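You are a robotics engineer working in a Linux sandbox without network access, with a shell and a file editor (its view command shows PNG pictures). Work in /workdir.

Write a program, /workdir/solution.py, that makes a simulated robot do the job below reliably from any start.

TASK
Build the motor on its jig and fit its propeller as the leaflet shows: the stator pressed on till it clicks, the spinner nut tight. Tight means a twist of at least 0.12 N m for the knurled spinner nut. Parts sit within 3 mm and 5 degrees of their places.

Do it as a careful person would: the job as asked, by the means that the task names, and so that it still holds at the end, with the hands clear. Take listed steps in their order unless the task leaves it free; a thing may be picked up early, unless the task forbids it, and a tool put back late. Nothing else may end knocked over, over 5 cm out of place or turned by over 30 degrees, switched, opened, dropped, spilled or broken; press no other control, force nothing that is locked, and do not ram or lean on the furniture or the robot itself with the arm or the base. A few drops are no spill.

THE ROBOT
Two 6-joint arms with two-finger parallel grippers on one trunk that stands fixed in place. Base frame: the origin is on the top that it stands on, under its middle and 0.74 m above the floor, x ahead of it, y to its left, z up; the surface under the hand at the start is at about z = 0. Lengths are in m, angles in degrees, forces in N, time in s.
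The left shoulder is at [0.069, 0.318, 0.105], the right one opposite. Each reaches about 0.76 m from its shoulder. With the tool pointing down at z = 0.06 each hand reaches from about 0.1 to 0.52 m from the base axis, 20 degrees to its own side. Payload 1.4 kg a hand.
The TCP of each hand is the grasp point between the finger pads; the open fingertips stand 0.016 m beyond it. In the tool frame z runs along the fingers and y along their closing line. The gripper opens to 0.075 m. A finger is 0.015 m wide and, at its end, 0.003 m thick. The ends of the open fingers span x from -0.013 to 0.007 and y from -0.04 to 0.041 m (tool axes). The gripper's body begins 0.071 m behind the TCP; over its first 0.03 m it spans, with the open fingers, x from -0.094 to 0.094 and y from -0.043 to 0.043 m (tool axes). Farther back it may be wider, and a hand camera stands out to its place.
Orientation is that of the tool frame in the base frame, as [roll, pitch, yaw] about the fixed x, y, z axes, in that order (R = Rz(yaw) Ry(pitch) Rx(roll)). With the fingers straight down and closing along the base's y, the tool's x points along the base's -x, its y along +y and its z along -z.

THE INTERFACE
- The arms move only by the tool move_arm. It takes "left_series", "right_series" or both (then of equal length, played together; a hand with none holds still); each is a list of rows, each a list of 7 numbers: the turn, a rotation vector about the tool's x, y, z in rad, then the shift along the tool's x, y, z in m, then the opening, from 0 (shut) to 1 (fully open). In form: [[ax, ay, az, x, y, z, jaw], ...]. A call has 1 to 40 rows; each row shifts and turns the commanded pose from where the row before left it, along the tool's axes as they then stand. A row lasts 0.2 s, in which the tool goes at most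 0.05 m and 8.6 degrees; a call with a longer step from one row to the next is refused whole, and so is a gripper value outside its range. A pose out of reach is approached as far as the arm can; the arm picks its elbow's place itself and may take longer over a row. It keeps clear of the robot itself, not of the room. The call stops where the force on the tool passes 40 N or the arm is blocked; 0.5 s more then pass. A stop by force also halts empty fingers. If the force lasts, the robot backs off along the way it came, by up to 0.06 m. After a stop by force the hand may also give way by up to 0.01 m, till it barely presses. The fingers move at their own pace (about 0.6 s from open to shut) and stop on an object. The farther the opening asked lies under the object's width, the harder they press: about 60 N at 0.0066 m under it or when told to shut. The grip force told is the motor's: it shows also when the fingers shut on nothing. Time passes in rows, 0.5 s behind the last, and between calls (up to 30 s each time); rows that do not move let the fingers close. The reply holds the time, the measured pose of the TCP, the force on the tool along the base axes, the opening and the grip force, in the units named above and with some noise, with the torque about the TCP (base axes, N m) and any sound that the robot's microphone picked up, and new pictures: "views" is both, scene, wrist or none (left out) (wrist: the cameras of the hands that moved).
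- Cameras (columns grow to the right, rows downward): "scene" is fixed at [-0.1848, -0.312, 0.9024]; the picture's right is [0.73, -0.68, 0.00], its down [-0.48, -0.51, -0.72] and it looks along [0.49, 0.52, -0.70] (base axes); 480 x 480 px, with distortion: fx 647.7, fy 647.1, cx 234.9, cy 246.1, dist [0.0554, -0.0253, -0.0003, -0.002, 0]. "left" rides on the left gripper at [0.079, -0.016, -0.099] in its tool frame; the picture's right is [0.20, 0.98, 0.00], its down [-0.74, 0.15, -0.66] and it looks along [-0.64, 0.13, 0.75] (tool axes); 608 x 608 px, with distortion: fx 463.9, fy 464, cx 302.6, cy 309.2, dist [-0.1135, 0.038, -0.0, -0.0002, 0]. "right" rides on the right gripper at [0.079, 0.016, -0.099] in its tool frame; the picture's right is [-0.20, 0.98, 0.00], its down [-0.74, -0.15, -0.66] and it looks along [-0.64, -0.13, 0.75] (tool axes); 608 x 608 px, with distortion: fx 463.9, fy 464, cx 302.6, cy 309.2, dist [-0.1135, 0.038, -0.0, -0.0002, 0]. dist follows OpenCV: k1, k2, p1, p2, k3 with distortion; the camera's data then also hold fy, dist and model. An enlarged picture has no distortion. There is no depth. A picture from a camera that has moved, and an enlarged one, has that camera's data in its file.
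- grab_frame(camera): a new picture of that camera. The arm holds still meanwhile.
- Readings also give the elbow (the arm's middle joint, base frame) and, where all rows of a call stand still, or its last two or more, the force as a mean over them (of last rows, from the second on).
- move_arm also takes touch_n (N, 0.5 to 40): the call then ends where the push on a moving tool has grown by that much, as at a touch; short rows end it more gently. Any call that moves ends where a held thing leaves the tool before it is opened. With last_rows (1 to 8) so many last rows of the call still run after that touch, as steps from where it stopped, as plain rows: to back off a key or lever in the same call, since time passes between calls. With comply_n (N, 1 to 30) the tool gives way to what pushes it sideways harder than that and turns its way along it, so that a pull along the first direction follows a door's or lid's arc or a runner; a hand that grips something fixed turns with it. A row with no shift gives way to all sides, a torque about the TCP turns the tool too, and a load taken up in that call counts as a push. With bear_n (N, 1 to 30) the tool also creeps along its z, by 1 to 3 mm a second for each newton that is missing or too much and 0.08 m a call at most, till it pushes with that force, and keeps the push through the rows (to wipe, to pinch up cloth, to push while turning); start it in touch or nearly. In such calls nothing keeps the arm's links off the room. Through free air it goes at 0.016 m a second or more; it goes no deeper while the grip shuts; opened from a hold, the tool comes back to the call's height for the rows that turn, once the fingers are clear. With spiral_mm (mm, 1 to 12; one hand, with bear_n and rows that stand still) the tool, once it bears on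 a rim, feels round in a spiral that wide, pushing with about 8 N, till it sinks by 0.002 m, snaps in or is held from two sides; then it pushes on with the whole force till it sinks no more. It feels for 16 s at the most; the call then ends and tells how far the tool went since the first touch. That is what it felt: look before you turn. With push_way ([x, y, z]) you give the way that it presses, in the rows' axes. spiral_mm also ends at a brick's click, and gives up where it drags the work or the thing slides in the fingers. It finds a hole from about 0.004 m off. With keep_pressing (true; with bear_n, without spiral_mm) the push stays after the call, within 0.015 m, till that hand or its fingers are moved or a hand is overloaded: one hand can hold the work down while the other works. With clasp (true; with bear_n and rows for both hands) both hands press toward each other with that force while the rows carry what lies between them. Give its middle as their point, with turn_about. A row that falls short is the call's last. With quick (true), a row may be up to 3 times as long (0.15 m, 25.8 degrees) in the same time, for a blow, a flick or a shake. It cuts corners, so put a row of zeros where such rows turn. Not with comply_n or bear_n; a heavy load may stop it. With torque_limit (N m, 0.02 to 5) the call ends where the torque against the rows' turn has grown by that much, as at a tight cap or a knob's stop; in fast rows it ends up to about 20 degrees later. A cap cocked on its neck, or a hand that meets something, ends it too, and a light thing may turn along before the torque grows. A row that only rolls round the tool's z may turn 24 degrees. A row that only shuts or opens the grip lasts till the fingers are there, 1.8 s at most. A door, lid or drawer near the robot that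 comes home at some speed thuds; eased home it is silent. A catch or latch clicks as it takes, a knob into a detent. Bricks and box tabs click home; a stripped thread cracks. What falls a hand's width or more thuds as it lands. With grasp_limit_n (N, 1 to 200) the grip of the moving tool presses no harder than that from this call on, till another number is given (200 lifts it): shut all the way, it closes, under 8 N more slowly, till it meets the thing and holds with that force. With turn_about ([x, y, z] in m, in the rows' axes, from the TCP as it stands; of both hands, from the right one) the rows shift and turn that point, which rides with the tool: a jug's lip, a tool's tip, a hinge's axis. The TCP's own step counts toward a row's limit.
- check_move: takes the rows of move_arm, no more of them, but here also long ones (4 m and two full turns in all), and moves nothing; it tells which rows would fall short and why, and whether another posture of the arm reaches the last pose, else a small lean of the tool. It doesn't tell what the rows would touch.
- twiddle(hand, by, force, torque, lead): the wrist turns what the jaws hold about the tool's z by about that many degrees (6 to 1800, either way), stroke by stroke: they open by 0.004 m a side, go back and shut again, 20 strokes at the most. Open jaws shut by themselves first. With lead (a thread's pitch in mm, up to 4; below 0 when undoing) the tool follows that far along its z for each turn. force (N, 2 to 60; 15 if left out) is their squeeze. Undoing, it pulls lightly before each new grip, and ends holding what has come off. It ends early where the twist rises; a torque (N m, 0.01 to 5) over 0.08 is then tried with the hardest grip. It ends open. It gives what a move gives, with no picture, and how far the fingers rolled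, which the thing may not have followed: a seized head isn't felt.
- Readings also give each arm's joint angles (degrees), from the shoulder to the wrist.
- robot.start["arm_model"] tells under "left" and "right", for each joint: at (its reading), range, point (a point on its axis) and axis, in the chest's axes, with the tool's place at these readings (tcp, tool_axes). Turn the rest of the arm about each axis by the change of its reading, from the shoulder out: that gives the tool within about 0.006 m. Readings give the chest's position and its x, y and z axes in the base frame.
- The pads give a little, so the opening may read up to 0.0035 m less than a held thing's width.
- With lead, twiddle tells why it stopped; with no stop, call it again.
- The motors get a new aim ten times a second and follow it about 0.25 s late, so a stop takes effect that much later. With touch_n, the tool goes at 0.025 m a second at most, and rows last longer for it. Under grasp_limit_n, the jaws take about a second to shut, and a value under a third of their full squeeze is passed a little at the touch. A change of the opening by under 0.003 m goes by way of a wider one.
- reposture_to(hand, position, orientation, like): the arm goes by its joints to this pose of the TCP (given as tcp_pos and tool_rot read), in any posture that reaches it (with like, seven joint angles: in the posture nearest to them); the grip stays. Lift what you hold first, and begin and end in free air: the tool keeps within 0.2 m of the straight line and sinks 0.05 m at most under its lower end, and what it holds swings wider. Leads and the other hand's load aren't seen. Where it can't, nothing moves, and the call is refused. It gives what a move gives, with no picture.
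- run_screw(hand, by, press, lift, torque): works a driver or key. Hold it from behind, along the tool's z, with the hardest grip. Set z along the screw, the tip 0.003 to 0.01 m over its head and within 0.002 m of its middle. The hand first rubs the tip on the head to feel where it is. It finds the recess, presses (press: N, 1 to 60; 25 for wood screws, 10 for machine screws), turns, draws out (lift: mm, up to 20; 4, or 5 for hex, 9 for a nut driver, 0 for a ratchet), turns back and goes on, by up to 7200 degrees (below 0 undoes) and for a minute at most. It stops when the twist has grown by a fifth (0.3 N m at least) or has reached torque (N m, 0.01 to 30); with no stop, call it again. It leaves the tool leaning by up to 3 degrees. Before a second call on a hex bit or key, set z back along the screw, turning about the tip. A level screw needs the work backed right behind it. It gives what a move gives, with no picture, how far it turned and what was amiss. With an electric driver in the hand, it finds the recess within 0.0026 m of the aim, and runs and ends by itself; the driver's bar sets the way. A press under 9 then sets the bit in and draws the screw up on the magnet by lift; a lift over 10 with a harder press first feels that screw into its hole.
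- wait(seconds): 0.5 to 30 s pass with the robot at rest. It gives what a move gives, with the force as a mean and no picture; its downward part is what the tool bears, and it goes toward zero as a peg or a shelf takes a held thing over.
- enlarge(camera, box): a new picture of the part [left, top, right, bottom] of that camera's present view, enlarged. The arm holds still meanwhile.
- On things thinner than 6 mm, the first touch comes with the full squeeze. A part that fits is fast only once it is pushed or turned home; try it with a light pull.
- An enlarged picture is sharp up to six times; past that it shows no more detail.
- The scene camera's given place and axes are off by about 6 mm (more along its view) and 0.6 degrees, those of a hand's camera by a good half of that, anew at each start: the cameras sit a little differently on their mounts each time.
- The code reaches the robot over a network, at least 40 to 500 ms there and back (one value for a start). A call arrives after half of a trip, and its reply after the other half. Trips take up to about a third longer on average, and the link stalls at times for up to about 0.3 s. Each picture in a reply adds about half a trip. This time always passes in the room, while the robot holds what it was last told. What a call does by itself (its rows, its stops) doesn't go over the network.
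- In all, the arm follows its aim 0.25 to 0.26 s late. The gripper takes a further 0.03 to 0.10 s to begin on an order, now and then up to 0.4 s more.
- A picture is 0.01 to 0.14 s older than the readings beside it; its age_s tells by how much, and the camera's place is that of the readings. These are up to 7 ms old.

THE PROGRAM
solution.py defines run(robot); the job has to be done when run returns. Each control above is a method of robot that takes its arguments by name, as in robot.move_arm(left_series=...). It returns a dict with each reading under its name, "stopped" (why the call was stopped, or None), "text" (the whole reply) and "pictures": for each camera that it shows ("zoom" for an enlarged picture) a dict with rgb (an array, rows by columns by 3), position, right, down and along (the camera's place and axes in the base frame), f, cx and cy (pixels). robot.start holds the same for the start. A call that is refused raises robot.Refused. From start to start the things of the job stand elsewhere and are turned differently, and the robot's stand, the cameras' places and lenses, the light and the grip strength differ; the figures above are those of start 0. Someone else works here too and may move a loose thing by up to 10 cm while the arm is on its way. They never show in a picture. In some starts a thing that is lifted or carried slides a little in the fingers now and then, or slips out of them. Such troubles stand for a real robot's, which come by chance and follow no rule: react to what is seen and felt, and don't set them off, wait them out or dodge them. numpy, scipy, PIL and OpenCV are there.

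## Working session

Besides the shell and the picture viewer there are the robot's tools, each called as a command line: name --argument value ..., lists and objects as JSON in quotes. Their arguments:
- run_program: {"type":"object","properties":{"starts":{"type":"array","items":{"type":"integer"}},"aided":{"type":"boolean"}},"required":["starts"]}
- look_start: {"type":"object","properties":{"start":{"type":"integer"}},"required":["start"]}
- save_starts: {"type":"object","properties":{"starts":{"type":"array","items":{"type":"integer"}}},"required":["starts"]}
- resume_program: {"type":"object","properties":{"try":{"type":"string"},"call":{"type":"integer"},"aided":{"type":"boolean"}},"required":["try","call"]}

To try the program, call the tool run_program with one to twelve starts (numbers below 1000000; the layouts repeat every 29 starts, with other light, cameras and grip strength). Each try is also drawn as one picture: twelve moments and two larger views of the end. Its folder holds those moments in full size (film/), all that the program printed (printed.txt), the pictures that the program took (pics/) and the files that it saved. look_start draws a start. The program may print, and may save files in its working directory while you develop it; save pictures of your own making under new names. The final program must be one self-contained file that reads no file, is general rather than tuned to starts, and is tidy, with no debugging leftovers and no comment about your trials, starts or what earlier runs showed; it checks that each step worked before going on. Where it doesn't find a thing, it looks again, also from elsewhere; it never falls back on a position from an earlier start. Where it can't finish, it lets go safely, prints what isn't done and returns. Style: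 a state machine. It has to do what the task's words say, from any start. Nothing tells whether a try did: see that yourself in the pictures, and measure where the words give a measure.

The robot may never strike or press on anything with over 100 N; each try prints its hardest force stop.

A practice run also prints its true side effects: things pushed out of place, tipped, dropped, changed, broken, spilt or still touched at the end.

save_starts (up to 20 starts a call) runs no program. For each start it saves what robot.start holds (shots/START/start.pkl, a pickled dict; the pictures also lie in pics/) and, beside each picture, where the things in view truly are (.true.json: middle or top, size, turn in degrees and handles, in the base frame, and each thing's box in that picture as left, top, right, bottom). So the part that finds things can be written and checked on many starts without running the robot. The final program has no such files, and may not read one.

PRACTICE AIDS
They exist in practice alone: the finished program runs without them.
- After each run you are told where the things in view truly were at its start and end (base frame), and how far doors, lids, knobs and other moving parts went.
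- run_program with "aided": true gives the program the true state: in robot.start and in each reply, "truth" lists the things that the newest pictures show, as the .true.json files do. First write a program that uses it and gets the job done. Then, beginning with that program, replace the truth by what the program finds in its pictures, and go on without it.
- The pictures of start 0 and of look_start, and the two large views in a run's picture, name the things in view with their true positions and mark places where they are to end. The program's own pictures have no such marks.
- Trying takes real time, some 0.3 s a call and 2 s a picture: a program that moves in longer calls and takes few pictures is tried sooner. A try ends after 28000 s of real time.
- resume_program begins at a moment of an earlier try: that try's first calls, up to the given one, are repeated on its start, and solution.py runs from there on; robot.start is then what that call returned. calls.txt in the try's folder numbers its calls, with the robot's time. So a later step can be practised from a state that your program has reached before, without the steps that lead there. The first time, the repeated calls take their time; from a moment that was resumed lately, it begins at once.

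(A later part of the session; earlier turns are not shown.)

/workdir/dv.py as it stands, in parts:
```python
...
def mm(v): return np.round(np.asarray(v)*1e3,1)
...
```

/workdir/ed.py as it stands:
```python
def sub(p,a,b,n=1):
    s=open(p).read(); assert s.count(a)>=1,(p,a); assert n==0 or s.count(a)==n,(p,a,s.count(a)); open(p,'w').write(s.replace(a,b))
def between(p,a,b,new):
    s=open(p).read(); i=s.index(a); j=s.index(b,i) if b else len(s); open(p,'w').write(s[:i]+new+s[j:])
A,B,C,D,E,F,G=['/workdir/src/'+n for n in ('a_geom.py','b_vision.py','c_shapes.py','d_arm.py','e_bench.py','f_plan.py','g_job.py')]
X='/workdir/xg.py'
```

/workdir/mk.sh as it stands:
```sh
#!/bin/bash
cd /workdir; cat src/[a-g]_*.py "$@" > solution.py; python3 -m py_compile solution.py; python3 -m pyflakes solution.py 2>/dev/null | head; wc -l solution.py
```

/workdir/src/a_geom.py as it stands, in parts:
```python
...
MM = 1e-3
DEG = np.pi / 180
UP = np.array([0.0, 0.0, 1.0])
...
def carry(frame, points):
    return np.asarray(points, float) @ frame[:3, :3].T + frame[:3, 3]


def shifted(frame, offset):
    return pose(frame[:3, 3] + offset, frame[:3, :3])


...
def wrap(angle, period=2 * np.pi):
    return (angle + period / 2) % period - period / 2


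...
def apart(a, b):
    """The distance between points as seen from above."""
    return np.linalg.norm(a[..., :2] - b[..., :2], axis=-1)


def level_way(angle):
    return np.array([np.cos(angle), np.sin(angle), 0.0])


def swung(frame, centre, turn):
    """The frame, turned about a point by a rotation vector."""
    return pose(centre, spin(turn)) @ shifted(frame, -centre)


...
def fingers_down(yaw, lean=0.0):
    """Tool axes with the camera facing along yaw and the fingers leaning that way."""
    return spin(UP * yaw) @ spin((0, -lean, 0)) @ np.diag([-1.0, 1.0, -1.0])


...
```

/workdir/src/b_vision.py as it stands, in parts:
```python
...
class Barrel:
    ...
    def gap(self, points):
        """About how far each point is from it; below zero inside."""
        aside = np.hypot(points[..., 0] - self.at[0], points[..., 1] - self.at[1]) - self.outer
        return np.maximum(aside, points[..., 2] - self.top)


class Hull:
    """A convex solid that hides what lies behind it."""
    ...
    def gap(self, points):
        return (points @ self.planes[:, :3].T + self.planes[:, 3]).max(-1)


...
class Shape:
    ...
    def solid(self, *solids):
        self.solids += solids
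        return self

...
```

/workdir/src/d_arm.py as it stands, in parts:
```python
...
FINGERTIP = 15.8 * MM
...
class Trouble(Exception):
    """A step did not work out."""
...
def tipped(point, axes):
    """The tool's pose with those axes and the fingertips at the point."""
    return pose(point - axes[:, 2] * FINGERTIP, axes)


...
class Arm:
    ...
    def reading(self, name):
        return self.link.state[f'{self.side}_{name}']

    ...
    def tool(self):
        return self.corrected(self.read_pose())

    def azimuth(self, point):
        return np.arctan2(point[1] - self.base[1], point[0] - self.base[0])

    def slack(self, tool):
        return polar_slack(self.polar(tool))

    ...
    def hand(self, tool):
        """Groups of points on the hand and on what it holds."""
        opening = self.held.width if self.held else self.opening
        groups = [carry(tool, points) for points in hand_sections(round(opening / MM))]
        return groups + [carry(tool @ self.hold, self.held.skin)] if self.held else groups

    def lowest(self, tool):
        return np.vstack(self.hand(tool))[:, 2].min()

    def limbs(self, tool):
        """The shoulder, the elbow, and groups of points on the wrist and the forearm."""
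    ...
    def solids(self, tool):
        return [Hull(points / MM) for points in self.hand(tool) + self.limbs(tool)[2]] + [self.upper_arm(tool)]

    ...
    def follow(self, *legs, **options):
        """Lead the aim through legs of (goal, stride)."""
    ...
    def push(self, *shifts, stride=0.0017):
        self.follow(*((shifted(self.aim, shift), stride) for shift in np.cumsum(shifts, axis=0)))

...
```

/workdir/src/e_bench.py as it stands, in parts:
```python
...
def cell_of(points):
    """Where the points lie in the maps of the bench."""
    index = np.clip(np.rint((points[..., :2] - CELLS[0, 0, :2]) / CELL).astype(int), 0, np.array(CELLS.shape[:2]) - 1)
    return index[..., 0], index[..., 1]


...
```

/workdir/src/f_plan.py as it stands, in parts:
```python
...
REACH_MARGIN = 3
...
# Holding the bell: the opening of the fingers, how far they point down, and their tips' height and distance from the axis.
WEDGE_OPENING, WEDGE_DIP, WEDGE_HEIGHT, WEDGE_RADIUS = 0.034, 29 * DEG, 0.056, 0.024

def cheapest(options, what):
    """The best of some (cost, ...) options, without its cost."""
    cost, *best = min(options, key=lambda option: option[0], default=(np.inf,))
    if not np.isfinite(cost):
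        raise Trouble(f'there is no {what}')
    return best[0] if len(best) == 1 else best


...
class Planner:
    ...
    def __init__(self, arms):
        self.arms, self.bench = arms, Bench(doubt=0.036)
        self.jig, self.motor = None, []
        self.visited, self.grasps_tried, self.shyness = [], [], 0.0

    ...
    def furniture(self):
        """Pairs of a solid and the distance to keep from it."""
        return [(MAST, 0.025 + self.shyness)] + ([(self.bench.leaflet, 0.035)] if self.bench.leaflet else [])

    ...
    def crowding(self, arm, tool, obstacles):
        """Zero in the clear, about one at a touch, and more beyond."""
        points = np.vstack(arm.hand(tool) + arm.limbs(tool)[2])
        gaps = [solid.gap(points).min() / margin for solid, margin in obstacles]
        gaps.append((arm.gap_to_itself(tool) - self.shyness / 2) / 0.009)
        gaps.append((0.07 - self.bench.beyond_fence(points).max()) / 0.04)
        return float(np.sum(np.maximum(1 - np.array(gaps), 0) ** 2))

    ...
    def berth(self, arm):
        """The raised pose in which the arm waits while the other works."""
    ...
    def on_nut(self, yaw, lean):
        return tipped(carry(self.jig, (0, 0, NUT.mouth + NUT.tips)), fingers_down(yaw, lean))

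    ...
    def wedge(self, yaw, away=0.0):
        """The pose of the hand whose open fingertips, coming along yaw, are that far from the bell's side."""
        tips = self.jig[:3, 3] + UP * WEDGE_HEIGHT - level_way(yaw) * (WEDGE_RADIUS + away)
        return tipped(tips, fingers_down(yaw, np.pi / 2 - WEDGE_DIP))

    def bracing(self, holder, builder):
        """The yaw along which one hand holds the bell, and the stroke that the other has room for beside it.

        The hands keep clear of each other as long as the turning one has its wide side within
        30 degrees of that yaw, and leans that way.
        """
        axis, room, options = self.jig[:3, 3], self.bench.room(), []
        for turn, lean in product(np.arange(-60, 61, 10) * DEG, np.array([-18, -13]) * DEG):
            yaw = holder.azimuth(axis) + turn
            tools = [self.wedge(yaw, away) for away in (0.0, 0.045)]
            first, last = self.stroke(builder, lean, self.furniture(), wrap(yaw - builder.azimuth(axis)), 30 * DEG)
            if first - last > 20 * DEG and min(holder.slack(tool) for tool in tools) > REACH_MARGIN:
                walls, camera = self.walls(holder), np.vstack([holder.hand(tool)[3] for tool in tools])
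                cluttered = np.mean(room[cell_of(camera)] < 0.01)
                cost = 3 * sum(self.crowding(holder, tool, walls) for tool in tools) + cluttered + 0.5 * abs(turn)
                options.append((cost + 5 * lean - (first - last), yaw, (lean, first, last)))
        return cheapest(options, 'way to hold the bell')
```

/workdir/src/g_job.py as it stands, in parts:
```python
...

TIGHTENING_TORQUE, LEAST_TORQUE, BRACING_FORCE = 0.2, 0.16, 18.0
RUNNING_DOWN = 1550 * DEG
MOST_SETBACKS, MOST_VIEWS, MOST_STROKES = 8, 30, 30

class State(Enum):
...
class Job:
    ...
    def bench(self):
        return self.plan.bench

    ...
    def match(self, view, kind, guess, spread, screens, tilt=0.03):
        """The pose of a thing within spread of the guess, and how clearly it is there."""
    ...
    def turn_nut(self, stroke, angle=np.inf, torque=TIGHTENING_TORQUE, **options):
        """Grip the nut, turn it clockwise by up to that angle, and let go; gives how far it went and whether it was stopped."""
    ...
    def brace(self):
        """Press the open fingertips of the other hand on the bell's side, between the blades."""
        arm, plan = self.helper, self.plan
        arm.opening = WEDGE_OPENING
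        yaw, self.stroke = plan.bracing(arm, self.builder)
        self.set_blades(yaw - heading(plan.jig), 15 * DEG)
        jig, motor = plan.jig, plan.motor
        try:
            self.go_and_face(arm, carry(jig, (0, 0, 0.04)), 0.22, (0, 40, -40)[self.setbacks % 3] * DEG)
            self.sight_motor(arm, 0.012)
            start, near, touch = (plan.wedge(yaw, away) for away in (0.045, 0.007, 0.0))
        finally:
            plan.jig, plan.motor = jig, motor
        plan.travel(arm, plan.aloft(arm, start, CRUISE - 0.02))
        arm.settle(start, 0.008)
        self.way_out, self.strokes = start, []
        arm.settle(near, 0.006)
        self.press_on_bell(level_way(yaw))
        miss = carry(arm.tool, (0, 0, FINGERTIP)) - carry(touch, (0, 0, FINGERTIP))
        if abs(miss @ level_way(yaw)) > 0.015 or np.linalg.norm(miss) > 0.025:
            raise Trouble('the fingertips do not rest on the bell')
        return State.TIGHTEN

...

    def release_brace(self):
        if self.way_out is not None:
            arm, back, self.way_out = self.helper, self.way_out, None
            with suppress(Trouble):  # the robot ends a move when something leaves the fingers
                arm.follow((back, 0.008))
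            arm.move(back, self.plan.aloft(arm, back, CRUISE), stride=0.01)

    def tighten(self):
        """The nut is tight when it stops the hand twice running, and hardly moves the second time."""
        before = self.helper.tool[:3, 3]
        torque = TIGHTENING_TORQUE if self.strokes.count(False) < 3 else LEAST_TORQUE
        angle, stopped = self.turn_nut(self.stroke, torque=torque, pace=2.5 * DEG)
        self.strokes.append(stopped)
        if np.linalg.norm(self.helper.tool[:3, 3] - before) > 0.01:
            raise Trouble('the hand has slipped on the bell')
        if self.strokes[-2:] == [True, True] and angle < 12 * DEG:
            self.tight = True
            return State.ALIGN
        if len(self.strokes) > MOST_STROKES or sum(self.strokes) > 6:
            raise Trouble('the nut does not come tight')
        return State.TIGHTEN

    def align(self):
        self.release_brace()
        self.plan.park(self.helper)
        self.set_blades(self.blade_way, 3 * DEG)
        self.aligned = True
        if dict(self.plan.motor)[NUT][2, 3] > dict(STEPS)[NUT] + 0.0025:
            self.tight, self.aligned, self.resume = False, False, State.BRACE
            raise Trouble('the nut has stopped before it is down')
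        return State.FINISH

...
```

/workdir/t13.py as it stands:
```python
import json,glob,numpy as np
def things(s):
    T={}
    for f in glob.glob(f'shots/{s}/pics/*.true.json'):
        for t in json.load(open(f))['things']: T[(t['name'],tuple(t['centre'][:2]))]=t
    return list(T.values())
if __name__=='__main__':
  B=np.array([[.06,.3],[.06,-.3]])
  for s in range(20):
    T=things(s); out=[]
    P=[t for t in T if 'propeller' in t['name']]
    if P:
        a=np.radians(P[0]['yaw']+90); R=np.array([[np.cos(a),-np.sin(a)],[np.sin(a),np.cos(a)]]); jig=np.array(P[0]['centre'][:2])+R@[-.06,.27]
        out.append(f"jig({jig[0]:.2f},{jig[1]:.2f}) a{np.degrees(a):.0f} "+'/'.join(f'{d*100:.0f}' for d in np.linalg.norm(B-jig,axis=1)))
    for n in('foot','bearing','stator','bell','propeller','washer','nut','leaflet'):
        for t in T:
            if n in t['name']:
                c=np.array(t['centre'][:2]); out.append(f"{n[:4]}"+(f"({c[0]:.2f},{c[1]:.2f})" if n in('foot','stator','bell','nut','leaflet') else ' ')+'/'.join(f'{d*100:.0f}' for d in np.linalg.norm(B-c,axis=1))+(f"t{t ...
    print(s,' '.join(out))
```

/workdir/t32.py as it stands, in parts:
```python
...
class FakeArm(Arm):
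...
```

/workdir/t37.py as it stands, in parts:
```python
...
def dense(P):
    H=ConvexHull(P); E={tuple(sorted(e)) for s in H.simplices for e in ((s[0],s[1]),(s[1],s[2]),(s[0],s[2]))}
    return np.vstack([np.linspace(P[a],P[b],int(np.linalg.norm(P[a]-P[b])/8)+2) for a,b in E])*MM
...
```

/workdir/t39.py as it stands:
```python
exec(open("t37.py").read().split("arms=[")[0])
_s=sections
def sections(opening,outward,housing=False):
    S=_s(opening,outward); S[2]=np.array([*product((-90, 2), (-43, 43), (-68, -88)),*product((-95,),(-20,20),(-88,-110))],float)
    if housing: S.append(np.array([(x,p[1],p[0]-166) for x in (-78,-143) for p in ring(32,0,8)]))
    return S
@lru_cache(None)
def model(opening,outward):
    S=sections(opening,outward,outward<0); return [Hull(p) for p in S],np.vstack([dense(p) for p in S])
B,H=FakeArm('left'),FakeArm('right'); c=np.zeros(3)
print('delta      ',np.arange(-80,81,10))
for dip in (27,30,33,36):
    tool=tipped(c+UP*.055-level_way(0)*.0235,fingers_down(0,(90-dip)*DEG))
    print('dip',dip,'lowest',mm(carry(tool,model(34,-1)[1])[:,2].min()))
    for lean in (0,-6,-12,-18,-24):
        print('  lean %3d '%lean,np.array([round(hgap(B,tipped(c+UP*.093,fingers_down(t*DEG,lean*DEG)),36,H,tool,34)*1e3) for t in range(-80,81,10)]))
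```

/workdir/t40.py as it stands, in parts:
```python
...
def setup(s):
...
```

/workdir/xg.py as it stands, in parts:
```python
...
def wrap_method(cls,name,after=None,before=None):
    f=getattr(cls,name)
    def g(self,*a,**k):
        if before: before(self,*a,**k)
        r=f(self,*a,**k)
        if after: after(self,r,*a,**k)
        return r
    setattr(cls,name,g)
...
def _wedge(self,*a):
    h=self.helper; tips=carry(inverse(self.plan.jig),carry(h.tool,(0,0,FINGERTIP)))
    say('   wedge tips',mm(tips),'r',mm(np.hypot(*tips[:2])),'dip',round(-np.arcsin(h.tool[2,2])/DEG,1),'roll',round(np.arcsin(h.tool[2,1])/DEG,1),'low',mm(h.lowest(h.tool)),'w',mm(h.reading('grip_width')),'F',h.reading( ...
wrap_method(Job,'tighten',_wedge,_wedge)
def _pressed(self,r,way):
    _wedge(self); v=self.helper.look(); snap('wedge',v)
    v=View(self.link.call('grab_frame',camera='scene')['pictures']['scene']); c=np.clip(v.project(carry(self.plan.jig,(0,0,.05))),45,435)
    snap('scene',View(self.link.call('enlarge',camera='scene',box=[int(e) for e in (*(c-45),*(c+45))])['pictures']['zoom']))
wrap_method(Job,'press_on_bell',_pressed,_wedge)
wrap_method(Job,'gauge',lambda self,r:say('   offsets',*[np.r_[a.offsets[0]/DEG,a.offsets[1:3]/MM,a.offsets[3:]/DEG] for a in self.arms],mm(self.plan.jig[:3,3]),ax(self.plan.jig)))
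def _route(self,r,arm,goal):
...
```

```bash
cd /workdir && cat t40.py | head -30; cat > t44.py <<'EOF'
exec(open("t39.py").read().split("B,H=")[0])
def parts(arm,tool,op):
    S=sections(op,arm.outward); G=[carry(tool,p*MM) for p in S]; names=['tip','fing','palm','cam','body']
    sh,el,gr=arm.limbs(tool); return dict(zip(names+['housing','forearm'],G+gr))
arms=[FakeArm('left'),FakeArm('right')]
for jig in [(.33,.30),(.33,.2),(.23,.2),(.28,.25),(.33,.05),(.33,-.15)]:
    c=np.array([*jig,0]); B,H=sorted(arms,key=lambda a:apart(a.base,c)); print('jig',jig,B.side,'  delta -60..60')
    for turn in (-20,0,20,40):
        yaw=H.azimuth(c)+turn*DEG*B.outward; W=tipped(c+UP*.057-level_way(yaw)*.02,fingers_down(yaw,61*DEG))
        if min(H.slack(W),H.slack(shifted(W,-level_way(yaw)*.045)))<3: continue
        S=[Hull(p/MM) for k,p in parts(H,W,34).items() if k not in ('tip','fing')]
        for lean in (-6,-12,-18,-24):
            row=[]
            for d in range(-60,61,10):
                t=tipped(c+UP*.093,fingers_down(yaw+d*DEG*B.outward,lean*DEG))
                if B.slack(t)<3: row.append('  .'); continue
                P=np.vstack([dense(parts(B,shifted(t,UP*z),36)['cam']/MM) for z in (0,.015,.03)])
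                row.append('%3d'%min(99,min(s.gap(P).min() for s in S)*1e3))
            print('  turn',turn,'lean %3d'%lean,' '.join(row))
EOF
python3 t44.py
```

```text
exec(open("t32.py").read().rsplit("if __name__",1)[0])
exec(open('t13.py').read().split("if __name__")[0])
def setup(s):
    T=things(s); P=[t for t in T if 'propeller' in t['name']][0]
    a=np.radians(P['yaw']+90); R=np.array([[np.cos(a),-np.sin(a)],[np.sin(a),np.cos(a)]]); jig=np.array(P['centre'][:2])+R@[-.06,.27]
    arms=[FakeArm('left'),FakeArm('right')]; plan=Planner(arms); plan.jig=upright(*jig,0,a)
    loc=carry(inverse(plan.jig),CELLS.reshape(-1,3)).reshape(CELLS.shape)
    on=(loc[...,1]>-0.66)&(loc[...,1]<0.75)&(loc[...,0]<0.40)&(loc[...,0]>-0.45)
    b=plan.bench; b.weight[:]=1; b.mat[:]=on; b.bare=on.copy(); b.fence=b.trace_fence()
    L=[t for t in T if 'leaflet' in t['name']]
    plan.T=T; plan.L=L
    B,H=sorted(arms,key=lambda a:apart(a.base,plan.jig[:3,3]))
    return plan,B,H
if __name__=='__main__':
  for s in range(20):
    plan,B,H=setup(s)
    if s in(1,13,4): print(plan.L)
    for a in plan.arms: a._tool=plan.berth(a)
    t=time.time(); H.opening=WEDGE_OPENING
    yaw,(lean,f,l)=plan.bracing(H,B); c=plan.jig[:3,3]
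    print(s,mm(c[:2]),B.side,'berth',[round(a.polar(a.tool)[0]/DEG) for a in plan.arms],'turn',round((yaw-H.azimuth(c))/DEG),'lean',round(lean/DEG),'window',round((f-yaw)/DEG),round((l-yaw)/DEG),'slack',round(H.slack(plan.wedge(yaw))),'low',mm(H.lowest(plan.wedge(yaw))),'free',np.round(np.array(plan.free_stroke(B))/DEG),round(time.time()-t,1))
jig (0.33, 0.3) left   delta -60..60
  turn -20 lean  -6  20   9   2  -4  -1   0   3   7  11  18  25  32  39
  turn -20 lean -12   .   .   .   .   .  10  13  20  24  29  35  40  45
  turn -20 lean -18   .   .   .   .   .   .   .   .  35  39  43  47  52
  turn -20 lean -24   .   .   .   .   .   .   .   .   .  47  52  56  60
  turn 0 lean  -6  21  16   8  -1  -6  -2  -2   3  10  18  25  32  39
  turn 0 lean -12   .   .   .   3   1   6   5  12  17  24  34  40  45
  turn 0 lean -18   .   .   .   .   .   .  15  19  25  31  39  45  52
  turn 0 lean -24   .   .   .   .   .   .   .  28  32  38  43  48  54
  turn 20 lean  -6  21  16  10   6   0  -3   0   0   5  13  24   .   .
  turn 20 lean -12   .  24  19  12   7   4   6   9  11  18  28   .   .
  turn 20 lean -18   .   .   .   .  14  12  15  17  19  24  31   .   .
  turn 20 lean -24   .   .   .   .   .  22  25  27  29  31  34  41   .
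  turn 40 lean  -6  21  16  10   6   6   6   3   6   8   .   .   .   .
  turn 40 lean -12  27  24  19  17  17  16  14  16  19   .   .   .   .
  turn 40 lean -18   .   .  30  29  29  25  25  27  32   .   .   .   .
  turn 40 lean -24   .   .   .  40  35  35  36  39  44  45   .   .   .
jig (0.33, 0.2) left   delta -60..60
  turn -20 lean  -6  20   9   1  -3  -1   0   4   7  11  18  25  32  39
  turn -20 lean -12   .   .   .   .   .  11  14  20  24  29  35  40  45
  turn -20 lean -18   .   .   .   .   .   .  24  28  35  39  43  47  52
  turn -20 lean -24   .   .   .   .   .   .   .  39  43  48  52  56  60
  turn 0 lean  -6  21  16   8  -1  -6  -2  -2   3  10  18  25   .   .
  turn 0 lean -12   .   .   .   3   1   6   5  12  17  24  34   .   .
  turn 0 lean -18   .   .   .   .  11  14  15  19  25  31  39  45   .
  turn 0 lean -24   .   .   .   .   .  23  24  28  32  38  43  48   .
  turn 20 lean  -6  21  16  10   6   0  -3  -2   0   5   .   .   .   .
  turn 20 lean -12   .  24  19  13   6   4   6   9  11   .   .   .   .
  turn 20 lean -18   .   .  23  17  14  13  15  17  19  24   .   .   .
  turn 20 lean -24   .   .   .  24  23  22  25  28  30  31   .   .   .
  turn 40 lean  -6  21  16  10   6   6   6   4   .   .   .   .   .   .
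  turn 40 lean -12  27  24  19  17  17  17  15   .   .   .   .   .   .
  turn 40 lean -18  33  32  30  29  29  26  27  29   .   .   .   .   .
  turn 40 lean -24   .  39  40  40  38  37  38  41   .   .   .   .   .
jig (0.23, 0.2) left   delta -60..60
  turn -20 lean  -6  20   9   1  -3  -1   0   5   7  11  18  25   .   .
  turn -20 lean -12  20  11   4   6   9  11  14  20  24  29  35  40   .
  turn -20 lean -18   .   .   .  16  20  21  24  28  35  39  43  47   .
  turn -20 lean -24   .   .   .   .   .  33  36  39  44  48  52  56  60
  turn 0 lean  -6  21  16   8  -1  -6  -2  -2   3  10   .   .   .   .
  turn 0 lean -12  25  17  10   3   1   6   5  12  17  24   .   .   .
  turn 0 lean -18   .  20  15  10  11  14  15  19  25  31   .   .   .
  turn 0 lean -24   .   .   .  18  21  23  24  28  32  38  43   .   .
  turn 20 lean  -6  21  16  10   6   0  -3  -2   .   .   .   .   .   .
  turn 20 lean -12  27  24  19  14   6   4   6   9   .   .   .   .   .
  turn 20 lean -18  33  31  24  17  15  13  15  18   .   .   .   .   .
  turn 20 lean -24   .  32  27  25  23  22  26  28  30   .   .   .   .
  turn 40 lean  -6  21  16  10   6   6   .   .   .   .   .   .   .   .
  turn 40 lean -12  27  24  19  17  17  17   .   .   .   .   .   .   .
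  turn 40 lean -18  33  32  30  29  29  27   .   .   .   .   .   .   .
  turn 40 lean -24  40  39  40  40  40  37  39   .   .   .   .   .   .
jig (0.28, 0.25) left   delta -60..60
  turn -20 lean  -6  20   9   1  -3  -1   0   4   7  11  18  25  32  39
  turn -20 lean -12  20  11   5   5   9  11  13  20  24  29  35  40  45
  turn -20 lean -18   .   .   .   .   .  21  24  28  35  39  43  47  52
  turn -20 lean -24   .   .   .   .   .   .   .  39  43  47  52  56  60
  turn 0 lean  -6  21  16   8  -1  -6  -2  -2   3  10  18  25   .   .
  turn 0 lean -12  25  17  10   3   1   6   5  12  17  24  34  40   .
  turn 0 lean -18   .   .   .  10  11  14  15  19  25  31  39  45   .
  turn 0 lean -24   .   .   .   .   .  23  24  28  32  38  43  48   .
  turn 20 lean  -6  21  16  10   6   0  -3  -2   0   5   .   .   .   .
  turn 20 lean -12  27  24  19  13   7   4   6   9  11  18   .   .   .
  turn 20 lean -18   .  29  22  17  14  13  15  17  19  24   .   .   .
  turn 20 lean -24   .   .   .  24  23  22  25  28  30  31   .   .   .
  turn 40 lean  -6  21  16  10   6   6   6   4   .   .   .   .   .   .
  turn 40 lean -12  27  24  19  17  17  16  15  17   .   .   .   .   .
  turn 40 lean -18  33  32  30  29  29  26  26  29   .   .   .   .   .
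  turn 40 lean -24   .  39  40  40  37  36  38  41   .   .   .   .   .
jig (0.33, 0.05) left   delta -60..60
  turn -20 lean  -6   .   .   .   .   .   1   6   7  11  18  25   .   .
  turn -20 lean -12   .   .   .   .   .   .  14  20  24  29  35  40   .
  turn -20 lean -18   .   .   .   .   .   .   .  30  35  39  43  47   .
  turn -20 lean -24   .   .   .   .   .   .   .  41  45  48  52  56   .
  turn 20 lean  -6   .  16  10   6   2  -3  -1   .   .   .   .   .   .
  turn 20 lean -12   .   .  19  16   7   5   6  10   .   .   .   .   .
  turn 20 lean -18   .   .   .  18  16  14  15  19   .   .   .   .   .
  turn 20 lean -24   .   .   .  26  24  23  26  29   .   .   .   .   .
  turn 40 lean  -6  21  16  10   6   6   .   .   .   .   .   .   .   .
  turn 40 lean -12  27  24  19  17  17  17   .   .   .   .   .   .   .
  turn 40 lean -18   .  32  30  29  29  30   .   .   .   .   .   .   .
  turn 40 lean -24   .  39  40  40  41  41   .   .   .   .   .   .   .
jig (0.33, -0.15) right   delta -60..60
  turn -20 lean  -6  20   9   1  -3  -1   0   5   7  11  18  25  32   .
  turn -20 lean -12   .   .   .   .   .  11  14  20  24  29  35  40  45
  turn -20 lean -18   .   .   .   .   .   .  24  28  35  39  43  47  52
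  turn -20 lean -24   .   .   .   .   .   .   .  39  44  48  52  56  60
  turn 0 lean  -6  21  16   8  -1  -6  -2  -2   3  10  18   .   .   .
  turn 0 lean -12   .   .   .   3   2   6   5  12  17  24  34   .   .
  turn 0 lean -18   .   .   .   .  11  14  15  19  25  31  39   .   .
  turn 0 lean -24   .   .   .   .   .  23  24  28  32  38  43   .   .
  turn 20 lean  -6  21  16  10   6   0  -3  -2   0   .   .   .   .   .
  turn 20 lean -12   .  24  19  14   6   4   6   9  11   .   .   .   .
  turn 20 lean -18   .   .  24  17  15  13  15  18  20   .   .   .   .
  turn 20 lean -24   .   .   .  25  23  22  26  28  30   .   .   .   .
  turn 40 lean  -6  21  16  10   6   6   6   .   .   .   .   .   .   .
  turn 40 lean -12  27  24  19  17  17  17  16   .   .   .   .   .   .
  turn 40 lean -18  33  32  30  29  29  27  27   .   .   .   .   .   .
  turn 40 lean -24   .  39  40  40  40  38  39   .   .   .   .   .   .
```

```bash
cd /workdir && cat > p4.py <<'EOF'
exec(open('ed.py').read())
between(F,"    def bracing(self, holder, builder):",None,'''    def strokes_beside(self, arm, yaw, solids):
        """Short strokes on the nut that lean away from a hand coming along yaw, with their gaps to its solids."""
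        for lean in np.array([-18, -23, -28]) * DEG:
            first, last = self.stroke(arm, lean, self.furniture(), wrap(yaw - arm.azimuth(self.jig[:3, 3])), 45 * DEG)
            yaws, gaps = np.arange(first, last - DEG, -5 * DEG), []
            for there in yaws:
                camera = arm.hand(self.on_nut(there, lean))[3]
                gaps.append(min(solid.gap(np.vstack([camera, camera + UP * 0.03])).min() for solid in solids))
            yield from ((min(gaps[k:k + 6]), (lean, yaws[k], yaws[k + 5])) for k in range(len(yaws) - 5))

    def bracing(self, holder, builder):
        """The yaw along which one hand holds the bell, and the stroke that the other has room for beside it."""
        axis, room, walls, options = self.jig[:3, 3], self.bench.room(), self.walls(holder), []
        for turn in np.arange(-60, 61, 10) * DEG:
            yaw = holder.azimuth(axis) + turn
            tools = [self.wedge(yaw, away) for away in (-0.004, 0.045)]
            if min(holder.slack(tool) for tool in tools) > REACH_MARGIN:
                cluttered = np.mean([room[cell_of(holder.hand(tool)[3])] < 0.01 for tool in tools])
                cost = 3 * sum(self.crowding(holder, tool, walls) for tool in tools) + cluttered + abs(turn)
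                cost += 0.6 * sum(abs(old - yaw) < 5 * DEG for old in self.braces_tried)
                for gap, stroke in self.strokes_beside(builder, yaw, holder.solids(tools[0])[2:6]):
                    twist = abs(np.mean(stroke[1:]) - yaw)
                    options.append((cost + 4 * max(1 - gap / 0.055, 0) ** 2 - 2 * stroke[0] + 0.3 * twist, yaw, stroke))
        return cheapest(options, 'way to hold the bell')
''')
sub(F,"self.visited, self.grasps_tried, self.shyness = [], [], 0.0","self.visited, self.grasps_tried, self.braces_tried, self.shyness = [], [], [], 0.0")
sub(F,"0.034, 29 * DEG, 0.056, 0.024","0.034, 28 * DEG, 0.057, 0.024")
between(G,"        self.press_on_bell(level_way(yaw))","    def release_brace(self):",'''        self.press_on_bell(touch, level_way(yaw))
        return State.TIGHTEN

    def press_on_bell(self, touch, way):
        """Build up the push in steps; it bends the soft wrist down, so the hand is aimed up to match."""
        arm, idle = self.helper, np.array(self.helper.reading('contact_force'))
        arm.push(way * 0.008, stride=0.003)
        for _ in range(12):
            miss = carry(arm.tool, (0, 0, FINGERTIP)) - carry(touch, (0, 0, FINGERTIP))
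            if abs(miss @ way) > 0.015 or np.linalg.norm(miss) > 0.025:
                break
            if (idle - arm.reading('contact_force')) @ way > BRACING_FORCE + min(self.setbacks, 4):
                return
            steep = np.arcsin(touch[2, 2]) - np.arcsin(arm.tool[2, 2])
            aim = swung(arm.aim, carry(arm.aim, (0, 0, FINGERTIP)), np.cross(way, UP) * np.clip(DEG + 0.5 * steep, 0, 3 * DEG))
            arm.follow((shifted(aim, way * 0.006 + UP * np.clip(0.004 - miss[2], -0.002, 0.008)), 0.003))
        raise Trouble('the fingertips do not rest on the bell')

''')
sub(G,"        self.way_out, self.strokes = start, []\n","        self.way_out, self.strokes = start, []\n        plan.braces_tried.append(yaw)\n")
between(G,"        torque = TIGHTENING_TORQUE if","    def align(self):",'''        torque = TIGHTENING_TORQUE if self.setbacks < 4 else LEAST_TORQUE
        angle, stopped = self.turn_nut(self.stroke, torque=torque, pace=2.5 * DEG)
        self.strokes.append(stopped)
        if np.linalg.norm(self.helper.tool[:3, 3] - before) > 0.02:
            raise Trouble('the hand has slipped on the bell')
        if self.strokes[-2:] == [True, True] and angle < 10 * DEG:
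            self.tight = True
            return State.ALIGN
        if self.strokes.count(False) > 4 or self.strokes.count(True) > 5:
            raise Trouble('the nut does not come tight')
        return State.TIGHTEN

''')
sub(G,"MOST_SETBACKS, MOST_VIEWS, MOST_STROKES = 8, 30, 30","MOST_SETBACKS, MOST_VIEWS = 10, 30")
sub(G,"0.2, 0.16, 18.0","0.2, 0.16, 16.0")
sub(X,"def _pressed(self,r,way):","def _pressed(self,r,*a):")
sub(X,"wrap_method(Job,'press_on_bell',_pressed,_wedge)","wrap_method(Job,'press_on_bell',_pressed,_wedge)\nwrap_method(Arm,'follow',lambda self,r,*a,**k:J[0].way_out is not None and self is J[0].helper and _wedge(J[0]))")
EOF
python3 p4.py && ./mk.sh && cat dv.py | head -5; cat > t45.py <<'EOF'
exec(open("t40.py").read().rsplit("if __name__",1)[0])
for s in range(20):
    plan,B,H=setup(s)
    for a in plan.arms: a._tool=plan.berth(a)
    t=time.time(); H.opening=WEDGE_OPENING
    yaw,(lean,f,l)=plan.bracing(H,B); c=plan.jig[:3,3]; dt=time.time()-t
    gap=max(g for g,st in plan.strokes_beside(B,yaw,H.solids(plan.wedge(yaw,-.004))[2:6]) if st==(lean,f,l))
    print(s,mm(c[:2]),B.side,'turn',round((yaw-H.azimuth(c))/DEG),'lean',round(lean/DEG),'window',round((f-yaw)/DEG),round((l-yaw)/DEG),'gap',mm(gap),'slack',round(H.slack(plan.wedge(yaw))),[round(B.slack(plan.on_nut(y,lean))) for y in (f,l)],'low',mm(H.lowest(plan.wedge(yaw))),round(dt,1))
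EOF
python3 t45.py
```

```text
2342 solution.py
import pickle, sys, time, json, glob
from PIL import Image
for f in sorted(glob.glob('/workdir/src/[a-f]_*.py')): exec(open(f).read())
np.set_printoptions(precision=2, suppress=True, linewidth=200)
def mm(v): return np.round(np.asarray(v)*1e3,1)
0 [328. 300.] left turn 20 lean -28 window 25 0 gap 38.8 slack 65 [19, 7] low 19.3 0.2
1 [ 278. -100.] right turn 10 lean -28 window 15 -10 gap 36.1 slack 13 [3, 16] low 19.3 0.3
2 [328. -50.] right turn -40 lean -23 window 40 15 gap 45.6 slack 26 [10, 14] low 19.3 0.2
3 [278. 250.] left turn 10 lean -28 window 15 -10 gap 36.0 slack 47 [13, 5] low 19.3 0.3
4 [328. -50.] right turn -40 lean -23 window 40 15 gap 45.6 slack 26 [10, 14] low 19.3 0.2
5 [328.  50.] left turn 40 lean -23 window -15 -40 gap 45.6 slack 26 [14, 10] low 19.3 0.2
6 [ 278. -100.] right turn 10 lean -28 window 15 -10 gap 36.1 slack 13 [3, 16] low 19.3 0.3
7 [328. 100.] left turn 0 lean -28 window 15 -10 gap 33.4 slack 17 [19, 3] low 19.3 0.3
8 [ 328. -150.] right turn -10 lean -28 window 10 -15 gap 35.9 slack 29 [8, 22] low 19.3 0.3
9 [228. 200.] left turn 0 lean -28 window 10 -15 gap 33.4 slack 28 [12, 6] low 19.3 0.3
10 [ 328. -150.] right turn -10 lean -28 window 10 -15 gap 35.9 slack 29 [8, 22] low 19.3 0.3
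11 [328.  50.] left turn 40 lean -23 window -15 -40 gap 45.6 slack 26 [14, 10] low 19.3 0.2
12 [328. 200.] left turn 10 lean -28 window 15 -10 gap 36.0 slack 40 [18, 5] low 19.3 0.3
13 [338.5  86.3] left turn 10 lean -28 window 15 -10 gap 36.1 slack 17 [21, 8] low 19.3 0.2
14 [328. -50.] right turn -40 lean -23 window 40 15 gap 45.6 slack 26 [10, 14] low 19.3 0.2
15 [278. 200.] left turn 0 lean -28 window 10 -15 gap 33.4 slack 33 [13, 4] low 19.3 0.3
16 [328. -50.] right turn -40 lean -23 window 40 15 gap 45.6 slack 26 [10, 14] low 19.3 0.2
17 [328.  50.] left turn 40 lean -23 window -15 -40 gap 45.6 slack 26 [14, 10] low 19.3 0.2
18 [328. 250.] left turn 10 lean -28 window 20 -5 gap 35.8 slack 53 [16, 4] low 19.3 0.2
19 [278. 250.] left turn 10 lean -28 window 15 -10 gap 36.0 slack 47 [13, 5] low 19.3 0.3
```

```bash
cd /workdir; ls; wc -l src/*.py; cat mk.sh; ls runs | tail -20
```

```text
__pycache__
dev.py
dv.py
e1.py
e10.py
e11.py
e12.py
e13.py
e14.py
e15.py
e16.py
e17.py
e18.py
e2.py
e3.py
e4.py
e5.py
e6.py
e7.py
e8.py
e9.py
ed.py
kin_test.py
mk.sh
mont.py
old
p1.py
p2.py
p3.py
p4.py
pics
runs
shots
solution.py
src
start0
t1.py
t10.py
t11.py
t12.py
t13.py
t14.py
t15.py
t16.py
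t17.py
t18.py
t19.py
t2.py
t20.py
t21.py
t22.py
t23.py
t24.py
t25.py
t26.py
t27.py
t28.py
t3.py
t30.py
t31.py
t32.py
t33.py
t34.py
t35.py
t36.py
t37.py
t38.py
t39.py
t4.py
t40.py
t41.py
t42.py
t43.py
t44.py
t45.py
t5.py
t6.py
t7.py
t8.py
t9.py
v
xd.py
xe.py
xg.py
xl.py
xlib.py
xp.py
   148 src/a_geom.py
   431 src/b_vision.py
   217 src/c_shapes.py
   273 src/d_arm.py
   160 src/e_bench.py
   312 src/f_plan.py
   801 src/g_job.py
  2342 total
#!/bin/bash
cd /workdir; cat src/[a-g]_*.py "$@" > solution.py; python3 -m py_compile solution.py; python3 -m pyflakes solution.py 2>/dev/null | head; wc -l solution.py
024_start4
025_start5
026_start1
026_start15
026_start3
027_start15
028_start31
028_start32
028_start35
028_start36
028_start38
028_start39
029_start29
029_start33
029_start34
029_start37
029_start40
029_start41
030_start12
031_start12
```

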